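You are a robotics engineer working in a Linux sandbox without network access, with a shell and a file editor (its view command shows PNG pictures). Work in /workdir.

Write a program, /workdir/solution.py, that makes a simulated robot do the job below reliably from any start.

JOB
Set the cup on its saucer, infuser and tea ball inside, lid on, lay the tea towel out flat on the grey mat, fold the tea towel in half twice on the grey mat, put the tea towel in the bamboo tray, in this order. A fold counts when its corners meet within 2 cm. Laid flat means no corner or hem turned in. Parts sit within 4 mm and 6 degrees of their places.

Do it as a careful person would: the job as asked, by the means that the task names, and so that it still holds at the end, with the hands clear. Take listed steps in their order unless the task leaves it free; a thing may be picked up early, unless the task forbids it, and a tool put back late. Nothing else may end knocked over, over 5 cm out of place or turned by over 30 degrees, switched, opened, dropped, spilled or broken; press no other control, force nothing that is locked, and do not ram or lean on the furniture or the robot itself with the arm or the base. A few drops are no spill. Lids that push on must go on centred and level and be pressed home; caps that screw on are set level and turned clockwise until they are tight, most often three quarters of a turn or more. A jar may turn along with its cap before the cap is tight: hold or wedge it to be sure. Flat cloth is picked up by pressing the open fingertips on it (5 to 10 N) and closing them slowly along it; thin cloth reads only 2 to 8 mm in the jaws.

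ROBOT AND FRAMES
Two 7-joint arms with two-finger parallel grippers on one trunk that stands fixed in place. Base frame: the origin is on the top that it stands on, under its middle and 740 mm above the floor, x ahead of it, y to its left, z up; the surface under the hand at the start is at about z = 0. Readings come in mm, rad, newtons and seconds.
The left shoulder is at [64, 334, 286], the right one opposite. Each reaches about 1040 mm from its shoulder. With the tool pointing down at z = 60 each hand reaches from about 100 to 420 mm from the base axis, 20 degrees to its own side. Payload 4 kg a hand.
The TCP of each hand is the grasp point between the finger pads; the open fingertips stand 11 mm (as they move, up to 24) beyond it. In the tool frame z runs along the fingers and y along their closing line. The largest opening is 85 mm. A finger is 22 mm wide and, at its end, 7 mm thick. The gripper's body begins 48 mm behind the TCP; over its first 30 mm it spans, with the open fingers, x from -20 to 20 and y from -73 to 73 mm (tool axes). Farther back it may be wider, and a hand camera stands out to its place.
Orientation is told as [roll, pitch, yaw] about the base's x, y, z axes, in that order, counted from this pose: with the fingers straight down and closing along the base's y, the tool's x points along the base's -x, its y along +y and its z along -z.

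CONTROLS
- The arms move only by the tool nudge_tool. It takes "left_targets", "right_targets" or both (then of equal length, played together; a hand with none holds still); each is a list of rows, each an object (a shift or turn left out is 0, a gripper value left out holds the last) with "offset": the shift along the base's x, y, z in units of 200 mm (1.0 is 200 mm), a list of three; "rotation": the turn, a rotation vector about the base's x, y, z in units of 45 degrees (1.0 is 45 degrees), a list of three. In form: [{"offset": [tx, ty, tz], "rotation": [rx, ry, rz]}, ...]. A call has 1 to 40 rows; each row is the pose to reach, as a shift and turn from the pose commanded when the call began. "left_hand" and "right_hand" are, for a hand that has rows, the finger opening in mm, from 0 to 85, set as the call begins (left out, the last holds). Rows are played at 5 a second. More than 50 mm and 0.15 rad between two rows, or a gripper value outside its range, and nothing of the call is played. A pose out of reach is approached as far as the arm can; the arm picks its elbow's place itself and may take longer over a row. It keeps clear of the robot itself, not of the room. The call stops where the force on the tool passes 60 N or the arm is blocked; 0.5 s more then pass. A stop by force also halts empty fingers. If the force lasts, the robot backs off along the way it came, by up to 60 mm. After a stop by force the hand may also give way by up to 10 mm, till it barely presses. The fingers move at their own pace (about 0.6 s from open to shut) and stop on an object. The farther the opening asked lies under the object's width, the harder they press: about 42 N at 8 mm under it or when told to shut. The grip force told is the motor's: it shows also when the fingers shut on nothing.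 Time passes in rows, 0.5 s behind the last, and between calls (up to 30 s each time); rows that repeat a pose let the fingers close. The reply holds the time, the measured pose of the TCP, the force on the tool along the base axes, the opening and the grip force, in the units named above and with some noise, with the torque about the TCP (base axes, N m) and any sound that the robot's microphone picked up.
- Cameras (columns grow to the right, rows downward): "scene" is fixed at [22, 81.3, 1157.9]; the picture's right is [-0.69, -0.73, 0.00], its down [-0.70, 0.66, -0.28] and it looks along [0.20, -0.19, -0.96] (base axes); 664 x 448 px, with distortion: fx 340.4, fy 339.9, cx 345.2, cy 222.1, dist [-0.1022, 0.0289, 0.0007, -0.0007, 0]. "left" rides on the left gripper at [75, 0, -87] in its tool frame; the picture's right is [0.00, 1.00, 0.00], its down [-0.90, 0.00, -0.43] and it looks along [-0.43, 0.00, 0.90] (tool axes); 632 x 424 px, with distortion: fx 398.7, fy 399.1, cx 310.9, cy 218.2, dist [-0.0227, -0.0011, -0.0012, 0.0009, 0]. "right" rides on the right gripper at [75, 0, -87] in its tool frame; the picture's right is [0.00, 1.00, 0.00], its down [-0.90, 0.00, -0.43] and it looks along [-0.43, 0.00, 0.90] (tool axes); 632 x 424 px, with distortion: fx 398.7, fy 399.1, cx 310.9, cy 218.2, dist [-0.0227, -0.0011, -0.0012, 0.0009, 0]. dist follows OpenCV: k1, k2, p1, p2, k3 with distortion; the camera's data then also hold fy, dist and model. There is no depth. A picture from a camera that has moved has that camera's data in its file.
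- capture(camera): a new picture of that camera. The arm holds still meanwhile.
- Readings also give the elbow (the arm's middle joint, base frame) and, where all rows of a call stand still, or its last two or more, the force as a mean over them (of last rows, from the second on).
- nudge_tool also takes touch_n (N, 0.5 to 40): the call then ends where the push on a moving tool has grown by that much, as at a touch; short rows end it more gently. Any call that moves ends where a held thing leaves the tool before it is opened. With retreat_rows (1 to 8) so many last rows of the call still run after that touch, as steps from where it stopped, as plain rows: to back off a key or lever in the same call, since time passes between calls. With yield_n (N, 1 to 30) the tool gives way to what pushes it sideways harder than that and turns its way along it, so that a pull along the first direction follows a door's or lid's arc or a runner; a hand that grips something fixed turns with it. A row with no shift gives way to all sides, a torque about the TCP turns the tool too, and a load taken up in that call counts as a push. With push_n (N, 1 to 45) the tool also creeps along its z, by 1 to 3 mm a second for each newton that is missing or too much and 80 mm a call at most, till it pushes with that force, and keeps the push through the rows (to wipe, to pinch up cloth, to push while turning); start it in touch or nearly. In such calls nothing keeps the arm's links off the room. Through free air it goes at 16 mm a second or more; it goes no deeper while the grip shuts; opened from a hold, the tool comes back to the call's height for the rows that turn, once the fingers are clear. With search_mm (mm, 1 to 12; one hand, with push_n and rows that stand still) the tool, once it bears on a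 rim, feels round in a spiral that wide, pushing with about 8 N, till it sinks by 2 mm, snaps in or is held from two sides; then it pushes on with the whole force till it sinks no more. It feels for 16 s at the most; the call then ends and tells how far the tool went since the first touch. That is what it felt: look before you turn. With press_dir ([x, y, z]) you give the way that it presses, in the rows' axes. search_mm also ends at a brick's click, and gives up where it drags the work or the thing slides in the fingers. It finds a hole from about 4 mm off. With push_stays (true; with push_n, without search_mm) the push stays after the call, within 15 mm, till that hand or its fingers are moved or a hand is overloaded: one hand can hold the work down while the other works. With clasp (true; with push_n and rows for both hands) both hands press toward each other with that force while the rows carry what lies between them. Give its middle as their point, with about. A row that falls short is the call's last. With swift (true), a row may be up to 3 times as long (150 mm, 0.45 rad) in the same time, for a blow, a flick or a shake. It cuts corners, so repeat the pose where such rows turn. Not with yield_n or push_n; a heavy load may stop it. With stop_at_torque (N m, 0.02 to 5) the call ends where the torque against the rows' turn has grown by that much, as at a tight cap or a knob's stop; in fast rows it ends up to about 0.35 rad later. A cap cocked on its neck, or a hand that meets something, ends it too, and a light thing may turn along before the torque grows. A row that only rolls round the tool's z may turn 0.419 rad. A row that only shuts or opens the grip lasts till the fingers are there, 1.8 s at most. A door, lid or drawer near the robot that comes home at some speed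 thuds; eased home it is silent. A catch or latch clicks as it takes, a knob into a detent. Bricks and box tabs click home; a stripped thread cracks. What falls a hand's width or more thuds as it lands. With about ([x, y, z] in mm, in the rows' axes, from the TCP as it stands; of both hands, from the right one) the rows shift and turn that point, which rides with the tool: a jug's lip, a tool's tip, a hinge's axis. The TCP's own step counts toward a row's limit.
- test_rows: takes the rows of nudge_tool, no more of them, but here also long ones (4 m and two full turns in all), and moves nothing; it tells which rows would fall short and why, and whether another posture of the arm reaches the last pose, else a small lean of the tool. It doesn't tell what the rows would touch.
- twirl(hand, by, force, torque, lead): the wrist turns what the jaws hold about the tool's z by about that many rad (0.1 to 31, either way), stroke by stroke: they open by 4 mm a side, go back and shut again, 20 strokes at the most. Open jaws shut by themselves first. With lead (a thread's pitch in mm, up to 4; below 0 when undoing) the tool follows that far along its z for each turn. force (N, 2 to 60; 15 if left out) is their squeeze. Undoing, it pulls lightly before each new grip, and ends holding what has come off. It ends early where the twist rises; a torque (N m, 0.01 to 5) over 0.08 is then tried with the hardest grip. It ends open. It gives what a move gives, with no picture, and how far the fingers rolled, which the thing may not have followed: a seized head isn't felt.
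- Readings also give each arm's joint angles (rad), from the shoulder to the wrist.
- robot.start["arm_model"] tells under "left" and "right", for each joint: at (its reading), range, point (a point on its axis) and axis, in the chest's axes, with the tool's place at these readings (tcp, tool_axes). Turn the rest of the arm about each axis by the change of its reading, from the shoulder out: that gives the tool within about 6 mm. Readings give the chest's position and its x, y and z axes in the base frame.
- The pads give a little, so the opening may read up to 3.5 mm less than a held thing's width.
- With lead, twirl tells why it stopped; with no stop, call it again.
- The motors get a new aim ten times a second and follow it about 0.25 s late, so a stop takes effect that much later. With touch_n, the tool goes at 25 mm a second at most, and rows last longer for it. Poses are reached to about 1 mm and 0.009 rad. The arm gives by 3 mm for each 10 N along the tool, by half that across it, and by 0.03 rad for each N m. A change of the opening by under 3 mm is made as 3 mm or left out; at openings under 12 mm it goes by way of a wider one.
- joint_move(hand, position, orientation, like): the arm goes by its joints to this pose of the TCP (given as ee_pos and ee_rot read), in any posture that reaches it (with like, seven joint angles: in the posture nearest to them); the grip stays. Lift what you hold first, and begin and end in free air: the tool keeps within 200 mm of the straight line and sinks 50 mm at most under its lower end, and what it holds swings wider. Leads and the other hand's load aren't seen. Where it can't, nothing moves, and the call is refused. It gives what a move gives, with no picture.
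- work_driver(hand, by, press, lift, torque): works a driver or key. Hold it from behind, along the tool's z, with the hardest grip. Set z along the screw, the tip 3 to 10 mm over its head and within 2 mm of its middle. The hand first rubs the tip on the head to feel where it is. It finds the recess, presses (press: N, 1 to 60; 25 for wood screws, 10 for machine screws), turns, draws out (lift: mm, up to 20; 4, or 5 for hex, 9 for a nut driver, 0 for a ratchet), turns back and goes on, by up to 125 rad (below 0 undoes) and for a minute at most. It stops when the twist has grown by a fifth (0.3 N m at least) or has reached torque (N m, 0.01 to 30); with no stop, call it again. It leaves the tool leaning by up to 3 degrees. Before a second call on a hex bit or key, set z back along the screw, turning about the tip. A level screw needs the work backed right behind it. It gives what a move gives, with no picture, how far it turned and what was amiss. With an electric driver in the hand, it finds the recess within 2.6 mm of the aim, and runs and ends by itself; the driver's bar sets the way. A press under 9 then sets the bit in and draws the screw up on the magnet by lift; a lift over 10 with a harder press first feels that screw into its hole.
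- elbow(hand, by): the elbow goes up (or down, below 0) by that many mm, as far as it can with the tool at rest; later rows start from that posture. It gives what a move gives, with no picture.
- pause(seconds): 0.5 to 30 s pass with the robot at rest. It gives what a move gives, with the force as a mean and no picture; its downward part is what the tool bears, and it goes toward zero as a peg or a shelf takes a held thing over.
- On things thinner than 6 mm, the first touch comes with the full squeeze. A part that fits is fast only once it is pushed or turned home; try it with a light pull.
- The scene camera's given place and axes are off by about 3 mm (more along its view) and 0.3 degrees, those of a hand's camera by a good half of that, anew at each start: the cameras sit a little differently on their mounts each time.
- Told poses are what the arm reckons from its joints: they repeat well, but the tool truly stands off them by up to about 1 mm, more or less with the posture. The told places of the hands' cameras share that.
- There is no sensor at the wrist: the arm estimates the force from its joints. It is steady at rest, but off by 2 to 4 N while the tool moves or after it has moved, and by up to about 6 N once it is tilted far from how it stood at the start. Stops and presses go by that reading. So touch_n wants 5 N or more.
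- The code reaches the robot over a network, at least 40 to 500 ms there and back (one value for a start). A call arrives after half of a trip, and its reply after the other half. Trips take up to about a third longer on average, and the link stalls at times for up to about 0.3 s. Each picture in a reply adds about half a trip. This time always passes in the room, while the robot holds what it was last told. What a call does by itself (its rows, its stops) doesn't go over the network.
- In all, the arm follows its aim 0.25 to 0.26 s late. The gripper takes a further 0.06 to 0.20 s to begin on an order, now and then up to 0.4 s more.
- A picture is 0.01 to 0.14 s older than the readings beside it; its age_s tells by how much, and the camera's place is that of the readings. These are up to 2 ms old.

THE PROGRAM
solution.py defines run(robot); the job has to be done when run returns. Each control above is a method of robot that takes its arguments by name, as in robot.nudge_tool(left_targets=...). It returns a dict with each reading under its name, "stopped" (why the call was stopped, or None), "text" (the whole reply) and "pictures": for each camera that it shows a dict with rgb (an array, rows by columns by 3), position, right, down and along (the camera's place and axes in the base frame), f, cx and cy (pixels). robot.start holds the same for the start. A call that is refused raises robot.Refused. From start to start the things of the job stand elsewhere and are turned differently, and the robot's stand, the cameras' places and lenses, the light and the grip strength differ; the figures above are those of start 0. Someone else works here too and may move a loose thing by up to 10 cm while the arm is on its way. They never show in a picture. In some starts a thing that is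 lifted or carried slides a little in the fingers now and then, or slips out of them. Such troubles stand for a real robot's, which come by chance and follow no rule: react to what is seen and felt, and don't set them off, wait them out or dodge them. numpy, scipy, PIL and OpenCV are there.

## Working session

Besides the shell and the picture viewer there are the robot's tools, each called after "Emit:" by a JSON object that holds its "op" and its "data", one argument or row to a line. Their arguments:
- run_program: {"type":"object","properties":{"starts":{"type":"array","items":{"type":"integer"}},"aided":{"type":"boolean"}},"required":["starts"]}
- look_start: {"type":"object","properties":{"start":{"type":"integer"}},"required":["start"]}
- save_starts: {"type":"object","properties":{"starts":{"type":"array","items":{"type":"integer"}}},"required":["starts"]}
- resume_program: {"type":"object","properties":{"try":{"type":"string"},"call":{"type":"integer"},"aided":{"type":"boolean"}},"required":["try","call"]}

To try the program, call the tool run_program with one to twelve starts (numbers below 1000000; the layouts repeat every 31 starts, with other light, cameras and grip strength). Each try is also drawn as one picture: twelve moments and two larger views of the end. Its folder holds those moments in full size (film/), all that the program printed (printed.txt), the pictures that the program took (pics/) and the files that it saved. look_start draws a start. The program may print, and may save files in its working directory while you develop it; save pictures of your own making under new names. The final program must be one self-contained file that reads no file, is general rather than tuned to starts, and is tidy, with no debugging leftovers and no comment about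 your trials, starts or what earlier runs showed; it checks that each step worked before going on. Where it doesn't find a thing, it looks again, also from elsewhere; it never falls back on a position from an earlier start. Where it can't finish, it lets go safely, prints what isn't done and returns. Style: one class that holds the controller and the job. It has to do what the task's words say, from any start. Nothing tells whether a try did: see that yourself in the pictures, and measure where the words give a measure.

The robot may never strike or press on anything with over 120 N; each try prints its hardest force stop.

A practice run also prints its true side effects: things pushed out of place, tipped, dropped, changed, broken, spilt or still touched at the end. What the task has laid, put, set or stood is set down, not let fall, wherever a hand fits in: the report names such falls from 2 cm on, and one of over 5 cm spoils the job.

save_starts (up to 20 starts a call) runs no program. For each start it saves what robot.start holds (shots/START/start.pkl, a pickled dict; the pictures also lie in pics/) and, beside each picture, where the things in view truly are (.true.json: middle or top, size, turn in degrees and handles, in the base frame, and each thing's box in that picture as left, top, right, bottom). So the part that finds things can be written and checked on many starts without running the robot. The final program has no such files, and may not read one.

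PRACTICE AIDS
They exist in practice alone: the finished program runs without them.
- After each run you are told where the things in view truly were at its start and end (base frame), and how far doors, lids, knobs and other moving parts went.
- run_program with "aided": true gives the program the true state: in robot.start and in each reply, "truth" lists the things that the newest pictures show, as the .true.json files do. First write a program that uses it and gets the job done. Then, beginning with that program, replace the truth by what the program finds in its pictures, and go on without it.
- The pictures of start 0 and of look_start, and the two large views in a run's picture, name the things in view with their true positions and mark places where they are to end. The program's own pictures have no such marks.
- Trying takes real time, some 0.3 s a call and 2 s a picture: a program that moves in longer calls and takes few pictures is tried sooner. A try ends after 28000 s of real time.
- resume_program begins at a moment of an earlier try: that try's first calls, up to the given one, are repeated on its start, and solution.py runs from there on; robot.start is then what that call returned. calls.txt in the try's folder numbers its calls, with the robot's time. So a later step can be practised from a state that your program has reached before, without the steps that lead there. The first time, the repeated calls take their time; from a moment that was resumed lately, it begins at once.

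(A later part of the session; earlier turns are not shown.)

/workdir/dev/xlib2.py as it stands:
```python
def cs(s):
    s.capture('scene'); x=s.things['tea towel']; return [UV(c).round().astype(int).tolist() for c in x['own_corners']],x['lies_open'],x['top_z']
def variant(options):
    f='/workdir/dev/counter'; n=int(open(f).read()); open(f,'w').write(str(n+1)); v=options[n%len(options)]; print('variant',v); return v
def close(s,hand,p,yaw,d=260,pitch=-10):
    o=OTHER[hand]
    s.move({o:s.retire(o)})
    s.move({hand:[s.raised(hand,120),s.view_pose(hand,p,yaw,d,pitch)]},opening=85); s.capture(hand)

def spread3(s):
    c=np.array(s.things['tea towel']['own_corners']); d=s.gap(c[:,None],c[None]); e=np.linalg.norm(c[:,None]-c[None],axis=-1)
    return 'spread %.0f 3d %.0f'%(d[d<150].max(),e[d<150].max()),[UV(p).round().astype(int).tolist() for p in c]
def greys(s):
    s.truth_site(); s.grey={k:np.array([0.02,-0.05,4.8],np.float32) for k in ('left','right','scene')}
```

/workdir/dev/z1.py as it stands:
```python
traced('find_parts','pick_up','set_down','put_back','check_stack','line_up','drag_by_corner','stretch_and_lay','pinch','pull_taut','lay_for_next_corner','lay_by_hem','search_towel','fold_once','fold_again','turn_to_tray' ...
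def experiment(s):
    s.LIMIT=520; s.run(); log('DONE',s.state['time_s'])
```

View /workdir/dev/o.png

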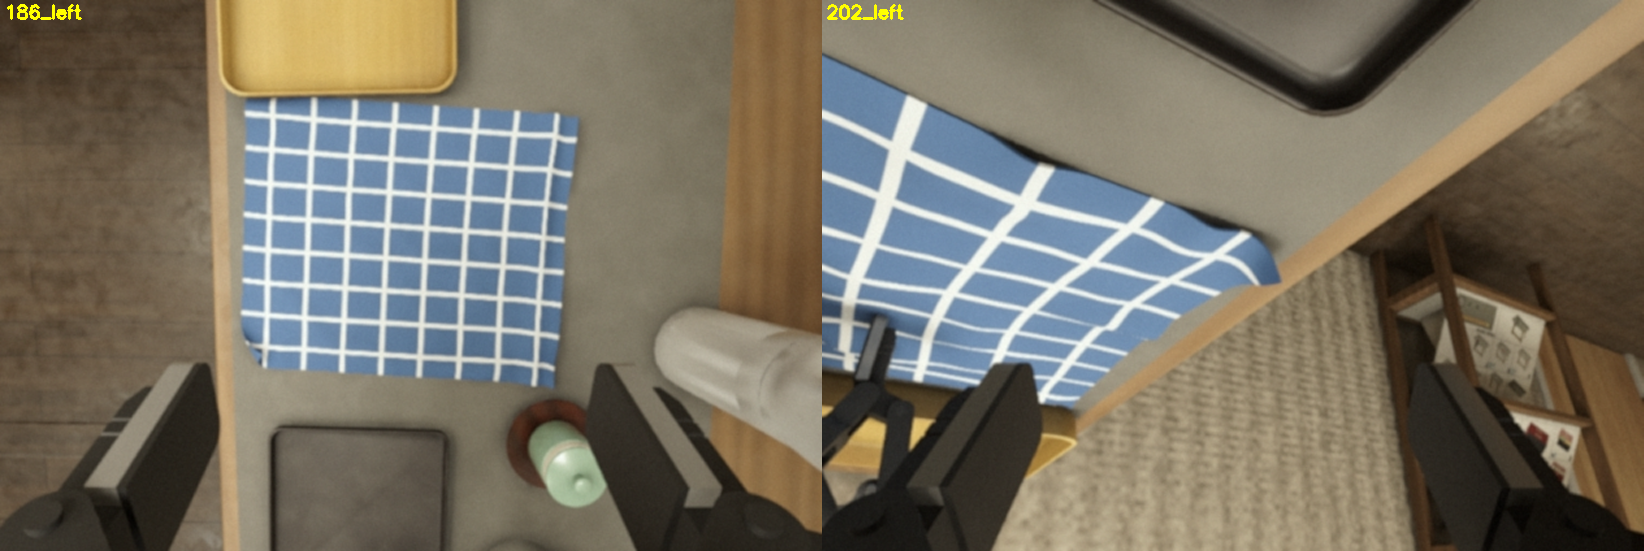

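```bash
cd /workdir/dev; wc -l p_*.py harness.py z1.py x9.py xlib2.py; cat p_head.py p_geom.py
```

```text
  421 p_cloth.py
   89 p_clothvis.py
  323 p_geom.py
   84 p_head.py
  140 p_see.py
  157 p_tea.py
  100 harness.py
    3 z1.py
   32 x9.py
   14 xlib2.py
 1363 total
"""Assemble a tea cup on its saucer, then spread, fold and put away a tea towel.

Lengths are in mm and angles in degrees, in the robot's base frame. A hand's pose
is the vector [x, y, z, yaw, pitch, roll] of its shut fingertips: pitch leans the
fingers toward the azimuth yaw (away from the hand camera) and roll leans them
along their closing line.
"""
from itertools import permutations, product

import cv2
import numpy as np
from scipy.spatial.transform import Rotation

HANDS = ("left", "right")
OTHER = {"left": "right", "right": "left"}
UP = np.array([0.0, 0.0, 1.0])

# The robot.
TOOL_DOWN = np.diag([-1.0, 1.0, -1.0])
TIP = 24.0                      # shut fingertips beyond the TCP
WRIST = 334.0                   # wrist joint behind the fingertips
UPPER_ARM, FOREARM = 421.0, 314.0
CAMERA_PLACE = np.array([75.0, 0.0, -87.0 - TIP])
CAMERA_AXIS = np.array([-0.43, 0.0, 0.903])
OPEN = 85.0
REST = {"left": np.array([430.0, 225.0, 240.0]), "right": np.array([490.0, -535.0, 300.0])}

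# Where both hands reach well, and the views that cover the table round it: hand, point, yaw, distance, pitch.
WORK = np.array([350.0, -200.0, 0.0])
VIEWS = (("left", (350, -200, 0), 135, 570, -20), ("right", (545, -430, 0), 180, 530, -12),
         ("left", (140, 30, 20), 165, 440, -12))
ELSEWHERE = np.array([[0, 0, 0], [70, 60, 0], [40, -90, 0]])

# A hue is log(R/G), log(B/G) against the mat's grey.
GREY, BAMBOO = (0.0, 0.0), (0.12, -0.39)

# The tea set; heights count from each part's foot. An edge is a ring (radius, height, rounding), with
# the rounding negative where it faces inward. "grip" is how high the fingertips go and what width they
# meet; "seat" is what the part goes on, how high its foot then is, and how much higher is a miss.
PARTS = {
    "saucer": {"radius": 52, "height": 15, "hue": (0.33, -0.08), "bright": 0, "edges": [(50.8, 12.0, 1.0)]},
    "cup": {"radius": 30, "height": 70, "hue": (-0.15, -0.04), "bright": 1,
            "edges": [(27.7, 68.7, 2.1), (26.5, 69.3, -0.5), (19.5, 19.3, 10.0)],
            "grip": (36, 60), "seat": ("saucer", 5, 2.5)},
    "infuser": {"radius": 30, "height": 49, "hue": GREY, "bright": 1,
                "edges": [(28.5, 48.3, 1.0), (22.7, 48.4, -1.0), (19.4, 2.5, 4.0)],
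                "grip": (35, 58), "seat": ("cup", 32, 4)},
    "ball": {"radius": 13, "height": 24, "hue": (-0.05, -0.32), "bright": 0, "edges": [(0.0, 12.3, 12.6)],
             "grip": (7, 24), "seat": ("infuser", 5, None)},
    "lid": {"radius": 30, "height": 30, "hue": (-0.14, -0.02), "bright": 1, "edges": [(27.8, 9.0, 2.2)],
            "grip": (16, 16), "seat": ("infuser", 42, 4)},
}
TRAY_FLOOR = 4.0
ORDER = ("cup", "infuser", "ball", "lid")

# The towel: its sides, and where along a side the first white stripe runs.
LONG, SHORT = 360.0, 300.0
STRIPE = 0.08
SURE = 0.6                      # stripe score from which a tip is taken for a corner
FLAT = 9.0                      # how far a corner or hem may fall short on a flat towel
PINCH = 37.0                    # opening for a pinch


class Trouble(Exception):
    """A step did not work out."""


class TeaService:
    """The controller and the job."""

    def __init__(self, robot):
        self.robot = robot
        self.state = robot.start
        self.shoulder = {"left": np.array([60.0, 330.0, 286.0]), "right": np.array([60.0, -330.0, 286.0])}
        self.holding = set()
        self.grey = {}
        self.fixtures = [self.post([0, 0], 50, 160), self.post([0, 0], 25, 1000), self.post(self.shoulder["right"], 82, 700)]
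        self.feet, self.stacked = {}, []
        self.mat = self.tea_tray = self.tray = self.site = self.across = self.along = None
        self.random = np.random.default_rng(0)

    @staticmethod
    def note(trouble):
        print(f"Trying again: {trouble}.")

    # ------------------------------------------------------------------ geometry

    @staticmethod
    def azimuth(d):
        return np.degrees(np.arctan2(d[1], d[0]))

    @staticmethod
    def heading(angle):
        return np.array([np.cos(np.radians(angle)), np.sin(np.radians(angle)), 0.0])

    @staticmethod
    def wrapped(angle):
        return (angle + 180) % 360 - 180

    @staticmethod
    def unit(d):
        return d / max(np.linalg.norm(d), 1e-9)

    @staticmethod
    def cross(a, b):
        return a[..., 0] * b[..., 1] - a[..., 1] * b[..., 0]

    @staticmethod
    def gap(a, b):
        """Distance seen from above."""
        return np.hypot(a[..., 0] - b[..., 0], a[..., 1] - b[..., 1])

    @staticmethod
    def axes(pose):
        """The tool's axes, as columns."""
        turn = Rotation.from_euler("z", pose[3], degrees=True)
        lean = Rotation.from_rotvec([pose[5], -pose[4], 0.0], degrees=True)
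        return (turn * lean).as_matrix() @ TOOL_DOWN

    @staticmethod
    def fingers(pose):
        """The direction in which the fingers point, for one pose or many."""
        yaw, pitch, roll = np.radians(pose[..., 3]), np.radians(pose[..., 4]), np.radians(pose[..., 5])
        lean = np.hypot(pitch, roll)
        k = np.sinc(lean / np.pi)
        return np.stack([k * (pitch * np.cos(yaw) - roll * np.sin(yaw)),
                         k * (pitch * np.sin(yaw) + roll * np.cos(yaw)), -np.cos(lean)], -1)

    def bearing(self, hand, point):
        return self.azimuth(point[:3] - self.shoulder[hand])

    def twist(self, hand, pose):
        """Yaw counted from the arm's own direction; the wrist has its stops at 0 and 360."""
        return pose[3] - self.bearing(hand, pose)

    def make_pose(self, hand, point, yaw, pitch=0.0, roll=0.0):
        bearing = self.bearing(hand, point)
        return np.array([*point[:3], bearing + (yaw - bearing) % 360, pitch, roll])

    def in_reach(self, hand, pose):
        """Whether elbow and wrist stay inside their ranges, for one pose or many."""
        along = self.fingers(pose)
        wrist = pose[..., :3] - WRIST * along - self.shoulder[hand]
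        span, out = np.linalg.norm(wrist, axis=-1), np.hypot(wrist[..., 0], wrist[..., 1])
        bend = np.arccos(np.clip((FOREARM ** 2 + span ** 2 - UPPER_ARM ** 2) / (2 * FOREARM * span), -1, 1))
        slope = np.arctan2(wrist[..., 2], out) - bend
        outward = (wrist[..., :2] * along[..., :2]).sum(-1) / out
        straightness = outward * np.cos(slope) + along[..., 2] * np.sin(slope)
        return (span > 266) & (span < 710) & (straightness > np.cos(np.radians(108)))

    def eased(self, hand, pose):
        """The pose, turned and leaned as little as it takes to bring it into reach."""
        pose = pose.copy()
        pose[3] = self.bearing(hand, pose) + np.clip(self.twist(hand, pose), 22, 338)
        outward = self.heading(-self.twist(hand, pose))[:2]
        leans = np.arange(0, 80, 0.5)
        tries = np.tile(pose, (2 * len(leans), 1))
        tries[:, 4:] += np.stack([leans, -leans], 1).reshape(-1, 1) * outward
        return tries[np.argmax(self.in_reach(hand, tries))]

    @staticmethod
    def shifted(pose, shift):
        return pose + np.r_[shift, 0.0, 0.0, 0.0]

    # -------------------------------------------------------------------- motion

    def command(self, name, **arguments):
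        reply = getattr(self.robot, name)(**arguments)
        if "left_ee_pos" in reply:
            self.state = reply
        return reply

    def pose(self, hand):
        turn = Rotation.from_euler("xyz", self.state[hand + "_ee_rot"])
        x, y, z, w = turn.as_quat()
        yaw = 2 * np.degrees(np.arctan2(z, w))
        lean = (Rotation.from_euler("z", -yaw, degrees=True) * turn).as_rotvec(degrees=True)
        tip = np.array(self.state[hand + "_ee_pos"]) - TIP * turn.apply(UP)
        return self.make_pose(hand, tip, yaw, -lean[1], lean[0])

    def width(self, hand):
        return self.state[hand + "_gripper_width"]

    def rows_through(self, paths, step, rigid):
        """Poses, one for each row and hand, that lead through the given waypoints in step."""
        rows = {hand: [self.pose(hand)] for hand in paths}
        for leg in range(max(len(path) for path in paths.values())):
            ends = {hand: path[min(leg, len(path) - 1)] for hand, path in paths.items()}
            if not rigid:
                ends = {hand: self.eased(hand, end) for hand, end in ends.items()}
            count = 1
            while True:
                pieces, worst = {}, 0.0
                for hand, end in ends.items():
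                    piece = list(np.linspace(rows[hand][-1], end, count + 1))
                    if not rigid:
                        piece[1:-1] = [self.eased(hand, pose) for pose in piece[1:-1]]
                    change = np.diff(piece, axis=0)
                    tcp = np.array(piece)[:, :3] - TIP * self.fingers(np.array(piece))
                    turn = np.hypot(np.abs(change[:, 3]), np.linalg.norm(change[:, 4:], axis=1))
                    worst = max(worst, np.linalg.norm(np.diff(tcp, axis=0), axis=1).max() / step, turn.max() / 7.8)
                    pieces[hand] = piece[1:]
                if worst <= 1:
                    break
                if count > 150:
                    raise Trouble("no smooth way for the arm")
                count = max(count + 1, int(count * min(worst, 8)))
            for hand, piece in pieces.items():
                rows[hand] += piece
        return rows

    def move(self, paths, step=47.0, opening=None, hold=0, rigid=False, **options):
        """Lead each hand through its waypoints. Returns why the move was stopped, if it was.

        Unless rigid is set, a hand may lean a little to keep within reach.
        """
        paths = {hand: list(np.atleast_2d(path)) for hand, path in paths.items()}
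        rows = {hand: poses + poses[-1:] * hold for hand, poses in self.rows_through(paths, step, rigid).items()}
        for first in range(0, max(len(poses) for poses in rows.values()) - 1, 40):
            arguments, goals = dict(options), {}
            for hand, poses in rows.items():
                frames = [self.axes(pose) for pose in poses[first:first + 41]]
                tcps = [pose[:3] - TIP * frame[:, 2] for pose, frame in zip(poses[first:], frames)]
                arguments[hand + "_targets"] = [
                    {"offset": ((tcp - tcps[0]) / 200).tolist(),
                     "rotation": (Rotation.from_matrix(frame @ frames[0].T).as_rotvec(degrees=True) / 45).tolist()}
                    for tcp, frame in zip(tcps[1:], frames[1:])]
                goals[hand] = poses[first + len(frames) - 1]
                if opening is not None:
                    arguments[hand + "_hand"] = float(opening)
            stopped = self.command("nudge_tool", **arguments)["stopped"]
            if stopped:
                return stopped
            if "push_n" not in options and any(
                    np.linalg.norm(self.pose(hand)[:3] - goal[:3]) > 12 for hand, goal in goals.items()):
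                return "fell short"
        return None

    def go(self, paths, **options):
        """A move that has to arrive."""
        stopped = self.move(paths, **options)
        if stopped:
            raise Trouble(stopped)

    def grip(self, hands, opening, **options):
        self.move({hand: self.pose(hand) for hand in hands}, opening=opening, rigid=True, **options)

    def raised(self, hand, height):
        """The hand's present pose, but at least that high."""
        pose = self.pose(hand)
        pose[2] = max(pose[2], height)
        return pose

    def straighten(self, hand):
        """Bring a wandering elbow back above the line from shoulder to wrist."""
        joints = self.state[hand + "_joint angles"]
        if abs(joints[2]) < 0.7:
            return
        pose, mirror = self.pose(hand), 1 if hand == "right" else -1
        like = [mirror * np.radians(self.bearing(hand, pose)), 0.45, 0.0, 1.35, 0.0, 1.35,
                mirror * np.radians(self.twist(hand, pose) - 180)]
        try:
            self.command("joint_move", hand=hand, position=self.state[hand + "_ee_pos"],
                         orientation=self.state[hand + "_ee_rot"], like=like)
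        except self.robot.Refused:
            self.command("elbow", hand=hand, by=200)

    # ------------------------------------------------------------- keeping clear

    def hand_shape(self, pose, opening):
        """Centres and radii of balls that cover the fingers, the camera and the wrist."""
        half = opening / 2
        paired = ((0, half + 3, -12, 12), (0, half + 8, -34, 14), (0, half / 2 + 34, -64, 21),
                  (0, 42, -98, 30), (78, 30, -115, 28))
        balls = np.array([[x, side * y, z, radius] for x, y, z, radius in paired for side in (1, -1)]
                         + [[0, 0, -back, 48] for back in (160, 220, 280, WRIST)])
        return pose[:3] + balls[:, :3] @ self.axes(pose).T, balls[:, 3]

    def outside(self, thing, points):
        """How far points lie outside a thing's footprint, a rectangle with rounded corners."""
        offset = points - thing["centre"]
        local = np.stack([offset @ self.heading(thing["yaw"] + turn) for turn in (0, 90)], -1)
        excess = np.abs(local) - thing["half"] + thing["rounding"]
        return np.linalg.norm(np.maximum(excess, 0), axis=-1) + np.minimum(excess.max(-1), 0) - thing["rounding"]

    def clearance(self, pose, opening, things):
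        """The least distance between a hand and any of the things; of the bamboo tray only the rim counts."""
        centres, radii = self.hand_shape(pose, opening)
        room = []
        for thing in things:
            beside = self.outside(thing, centres)
            beside = np.maximum(beside, -beside - 8 if thing is self.tray else 0)
            room.append(np.hypot(np.maximum(beside, 0), np.maximum(centres[:, 2] - thing["top"], 0)) - radii)
        return np.min(room)

    def between_hands(self, poses, opening):
        (first, radii), (second, others) = (self.hand_shape(pose, opening) for pose in poses)
        return (np.linalg.norm(first[:, None] - second, axis=-1) - radii[:, None] - others).min()

    def cleared(self, hand, pose, opening):
        """The pose, leaned as little as it takes to keep the hand off the things around."""
        for lean in range(0, 36, 7):
            tries = [pose + np.r_[0, 0, 0, 0, lean * self.heading(way)[:2]] for way in range(0, 360, 45)]
            room = [self.clearance(one, opening, self.obstacles()) if self.in_reach(hand, one) else -1 for one in tries]
            if max(room) > 3:
                return tries[np.argmax(room)]
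        return pose

    @staticmethod
    def block(centre, yaw, half, rounding, top):
        return {"centre": np.r_[centre[:2], 0.0], "yaw": yaw, "half": np.array(half), "rounding": rounding, "top": top}

    def post(self, centre, radius, top):
        return self.block(centre, 0.0, radius, radius, top)

    def obstacles(self, but=None):
        """What the hands have to keep off, as far as it has been seen."""
        parts = [self.post(foot, PARTS[name]["radius"], foot[2] + PARTS[name]["height"])
                 for name, foot in self.feet.items() if name != but]
        return self.fixtures + parts + [tray for tray in (self.tea_tray, self.tray) if tray]

    def rest_pose(self, hand):
        """Where a hand waits, out of the other's way and sight."""
        return self.make_pose(hand, REST[hand], self.bearing(hand, REST[hand]) + 180)

    def way_up(self, hand):
        """A pose above the hand's present one; the left hand also draws away from the right arm's base."""
        away = self.pose(hand)[:3] - self.shoulder["right"]
        room = max(0, 220 - np.hypot(*away[:2])) if hand == "left" else 0
        return self.shifted(self.raised(hand, 160), room * self.unit(away * [1, 1, 0]))

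    def retire(self, hand):
        return [self.way_up(hand), self.rest_pose(hand)]

    # ------------------------------------------------------------------- cameras

    def capture(self, camera):
        """A new picture, with a mask of what it shows of the room: all but the fingers."""
        picture = dict(self.command("capture", camera=camera)["pictures"][camera])
        picture["seen"] = np.pad(np.ones(np.array(picture["rgb"].shape[:2]) - 4, np.float32), 2)
        if camera in HANDS:
            pose, inner = self.pose(camera), self.width(camera) / 2 - 1
            tips = -13 * (self.width(camera) / OPEN) ** 3 + 2
            finger = np.array([[x, y, z] for x in (-13, 13)
                               for y, z in ((inner, tips), (inner + 11, tips), (inner, -65), (inner + 55, -65))])
            for side in (1, -1):
                outline = self.project(picture, pose[:3] + (finger * [1, side, 1]) @ self.axes(pose).T)
                cv2.fillConvexPoly(picture["seen"], cv2.convexHull(outline.astype(np.int32)), 0)
        red, green, blue = cv2.split(np.log(cv2.GaussianBlur(picture["rgb"].astype(np.float32), (0, 0), 0.7) + 8))
        picture["tones"] = cv2.merge([red - green, blue - green, green])
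        if camera not in self.grey:
            tones, seen, _ = self.top_view(picture, "tones", WORK, 180, 3)
            self.grey[camera] = np.median(tones[seen], 0)
        picture["grey"] = self.grey[camera]
        picture["tones"] -= picture["grey"]
        return picture

    @staticmethod
    def project(picture, points):
        """Pixel places of points of the base frame."""
        ray = points - picture["position"]
        depth = np.maximum(ray @ picture["along"], 1e-3)
        x = np.clip(ray @ picture["right"] / depth, -1.5, 1.5)
        y = np.clip(ray @ picture["down"] / depth, -1.5, 1.5)
        k1, k2, p1, p2, k3 = picture.get("dist", np.zeros(5))
        r2 = x * x + y * y
        radial = 1 + r2 * (k1 + r2 * (k2 + r2 * k3))
        column = picture["f"] * (x * radial + 2 * p1 * x * y + p2 * (r2 + 2 * x * x)) + picture["cx"]
        row = picture.get("fy", picture["f"]) * (y * radial + p1 * (r2 + 2 * y * y) + 2 * p2 * x * y) + picture["cy"]
        return np.stack([column, row], -1)

    @staticmethod
    def sample(image, places):
        places = places.astype(np.float32)
        return cv2.remap(image, places[..., 0], places[..., 1], cv2.INTER_LINEAR)

    def top_view(self, picture, layer, centre, half, scale=1.0):
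        """The level plane through centre, as seen from above, and which part of it the picture shows.

        Returns the image, the mask and the place of the image's first pixel; columns run along x
        and rows along y, scale mm each.
        """
        origin = np.asarray(centre, float) - [half, half, 0]
        count = int(2 * half / scale)
        x, y = np.meshgrid(*[np.arange(0, count + 4, 4) * scale] * 2)
        coarse = self.project(picture, origin + np.stack([x, y, 0 * x], -1)).astype(np.float32)
        pixels = self.sample(coarse, np.stack(np.meshgrid(*[np.arange(count) / 4] * 2), -1))
        return self.sample(picture[layer], pixels), self.sample(picture["seen"], pixels) > 0.5, origin

    def view_pose(self, hand, point, yaw, distance, pitch):
        """A pose from which the point shows in the middle of the picture's unhidden part."""
        pose = self.make_pose(hand, point, yaw, pitch)
        sight = self.unit(CAMERA_AXIS + [0.06, 0.0, 0.03])
        for _ in range(8):
            pose[:3] = point - self.axes(pose) @ (CAMERA_PLACE + distance * sight)
            pose = self.eased(hand, pose)
        return pose

    def look(self, hand, point, yaw, distance, pitch=-12):
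        """A picture of the point from one hand, while the other hand waits or keeps its hold."""
        goals = {hand: self.view_pose(hand, point, yaw, distance, pitch)}
        if OTHER[hand] not in self.holding:
            goals[OTHER[hand]] = self.rest_pose(OTHER[hand])
        if min(self.pose(free)[2] for free in goals) < 150:
            self.move({free: self.way_up(free) for free in goals})
        self.move(goals, opening=OPEN)
        return self.capture(hand)
```

```bash
cd /workdir/dev; cat p_clothvis.py
```

```text
    # ---------------------------------------------------------- seeing the towel

    def see_towel(self, picture, around, height=2.0):
        """Outline and corners of the towel in a picture, or None."""
        image, seen, origin = self.top_view(picture, "rgb", [around[0], around[1], height], 400)
        image = cv2.GaussianBlur(image.astype(np.float32), (0, 0), 0.8)
        hue = (np.log((image[..., 2] + 10) / (image[..., 0] + 10)) - picture["grey"] @ [-1, 1, 0]) * seen
        if (hue > 0.5).sum() < 400:
            return None
        blue = np.clip((hue - np.median(hue[hue > 0.5]) + 0.5) / 0.4, 0, 1) * seen
        mask = cv2.morphologyEx((blue > 0.35).astype(np.uint8), cv2.MORPH_OPEN, np.ones((3, 3)))
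        mask = cv2.morphologyEx(mask, cv2.MORPH_CLOSE, cv2.getStructuringElement(cv2.MORPH_ELLIPSE, (15, 15)))
        ring = max(cv2.findContours(mask, cv2.RETR_EXTERNAL, cv2.CHAIN_APPROX_NONE)[0], key=cv2.contourArea)
        area = cv2.contourArea(ring, True)
        if abs(area) < 600:
            return None
        ring = ring[::int(np.sign(area)), 0].astype(float)
        ring = np.r_[ring, ring[:1]]
        walked = np.r_[0, np.cumsum(np.linalg.norm(np.diff(ring, axis=0), axis=1))]
        ring = np.stack([np.interp(np.arange(walked[-1]), walked, ring[:, k]) for k in (0, 1)], 1)
        clear = self.sample(cv2.erode(seen.astype(np.uint8), np.ones((9, 9))), ring[None])[0] > 0
        towel = {"outline": np.c_[ring + origin[:2], np.zeros(len(ring))], "area": abs(area), "whole": clear.all(),
                 "blue": blue, "origin": origin}
        towel["centre"] = towel["outline"].mean(0)
        towel["tips"] = [self.describe_tip(towel, index) for index in self.tip_indices(towel["outline"]) if clear[index]]
        return towel

    def frame(self, towel):
        """The least rectangle round the towel: middle, axes (across and along the site) and size along them."""
        middle, size, turn = cv2.minAreaRect(towel["outline"][:, :2].astype(np.float32))
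        quarters = round((self.azimuth(self.across) - turn) / 90)
        across = self.heading(turn + 90 * quarters)
        return np.r_[middle, 0.0], across, np.cross(UP, across), np.roll(size, quarters)

    def corners(self, towel):
        """Where the middle parts of the towel's four sides would meet, anticlockwise from the near left."""
        middle, across, along, size = self.frame(towel)
        points = np.stack([(towel["outline"] - middle) @ axis for axis in (across, along)], 1)
        lines = []
        for axis, side in ((0, -1), (1, -1), (0, 1), (1, 1)):
            part = points[(side * points[:, axis] > 0) & (np.abs(points[:, 1 - axis]) < 0.36 * size[1 - axis])]
            slope, offset = np.polyfit(part[:, 1 - axis], part[:, axis], 1)
            lines.append([*np.roll([1, -slope], axis), -offset])
        meets = np.cross(lines, np.roll(lines, -1, 0))
        return middle + meets[:, :2] / meets[:, 2:] @ [across, along]

    def tip_indices(self, outline):
        """Where an anticlockwise outline, one point a mm, comes to a point."""
        ahead, behind = np.roll(outline, -20, 0) - outline, np.roll(outline, 20, 0) - outline
        angle = np.degrees(np.arctan2(self.cross(ahead, behind), (ahead * behind).sum(1))) % 360
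        sharpest = np.min([np.roll(angle, k) for k in range(-10, 11)], 0)
        return np.flatnonzero((angle < 145) & (angle == sharpest))

    def describe_tip(self, towel, index):
        """A point of the outline, with a score for how well the stripes there fit a corner of the towel.

        "odds" are the log odds that it is a corner, from that score, its sharpness and how far it stands out.
        """
        outline = towel["outline"]
        sides = [self.unit(outline[(index + 20 * way) % len(outline)] - outline[index]) for way in (1, -1)]
        tip = {"index": index, "point": outline[index], "sides": sides, "score": 0.0}
        bluntness = max(np.degrees(np.arccos(sides[0] @ sides[1])) - 92, 0)
        a, b = np.meshgrid(np.arange(2.0, 46), np.arange(2.0, 42))
        stripes = np.maximum(np.clip(4.0 - np.abs(a + 0.5 - STRIPE * LONG), 0, 2),
                             np.clip(3.6 - np.abs(b + 0.5 - STRIPE * SHORT), 0, 2))
        for span in (22, 42):
            hems = []
            for way in (1, -1):
                points = outline[(index + way * np.arange(4, span)) % len(outline)]
                middle = points.mean(0)
                along = np.linalg.svd(points - middle, full_matrices=False)[2][0]
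                hems.append((middle, along * np.sign(along @ (middle - outline[index])),
                             np.abs(self.cross(points - middle, along)).max()))
            (first, ahead, bow), (second, behind, other_bow) = hems
            if self.cross(ahead, behind) < 0.88 or max(bow, other_bow) > 2.5:
                continue
            point = first + ahead * self.cross(second - first, behind) / self.cross(ahead, behind)
            if self.gap(point, outline[index]) > 6:
                continue
            for long, short in ((ahead, behind), (behind, ahead)):
                places = point - towel["origin"] + a[..., None] * long + b[..., None] * short
                white = 1 - self.sample(towel["blue"], places)
                score = np.corrcoef(white.ravel(), stripes.ravel())[0, 1] if white.std() > 0.01 else 0.0
                if score > tip["score"]:
                    tip.update(point=point, sides=[ahead, behind], score=score)
        tip["odds"] = (8 * max(tip["score"] - 0.45, 0) - 0.05 * bluntness
                       + 0.009 * self.gap(tip["point"], towel["centre"]) - 1)
        return tip
```

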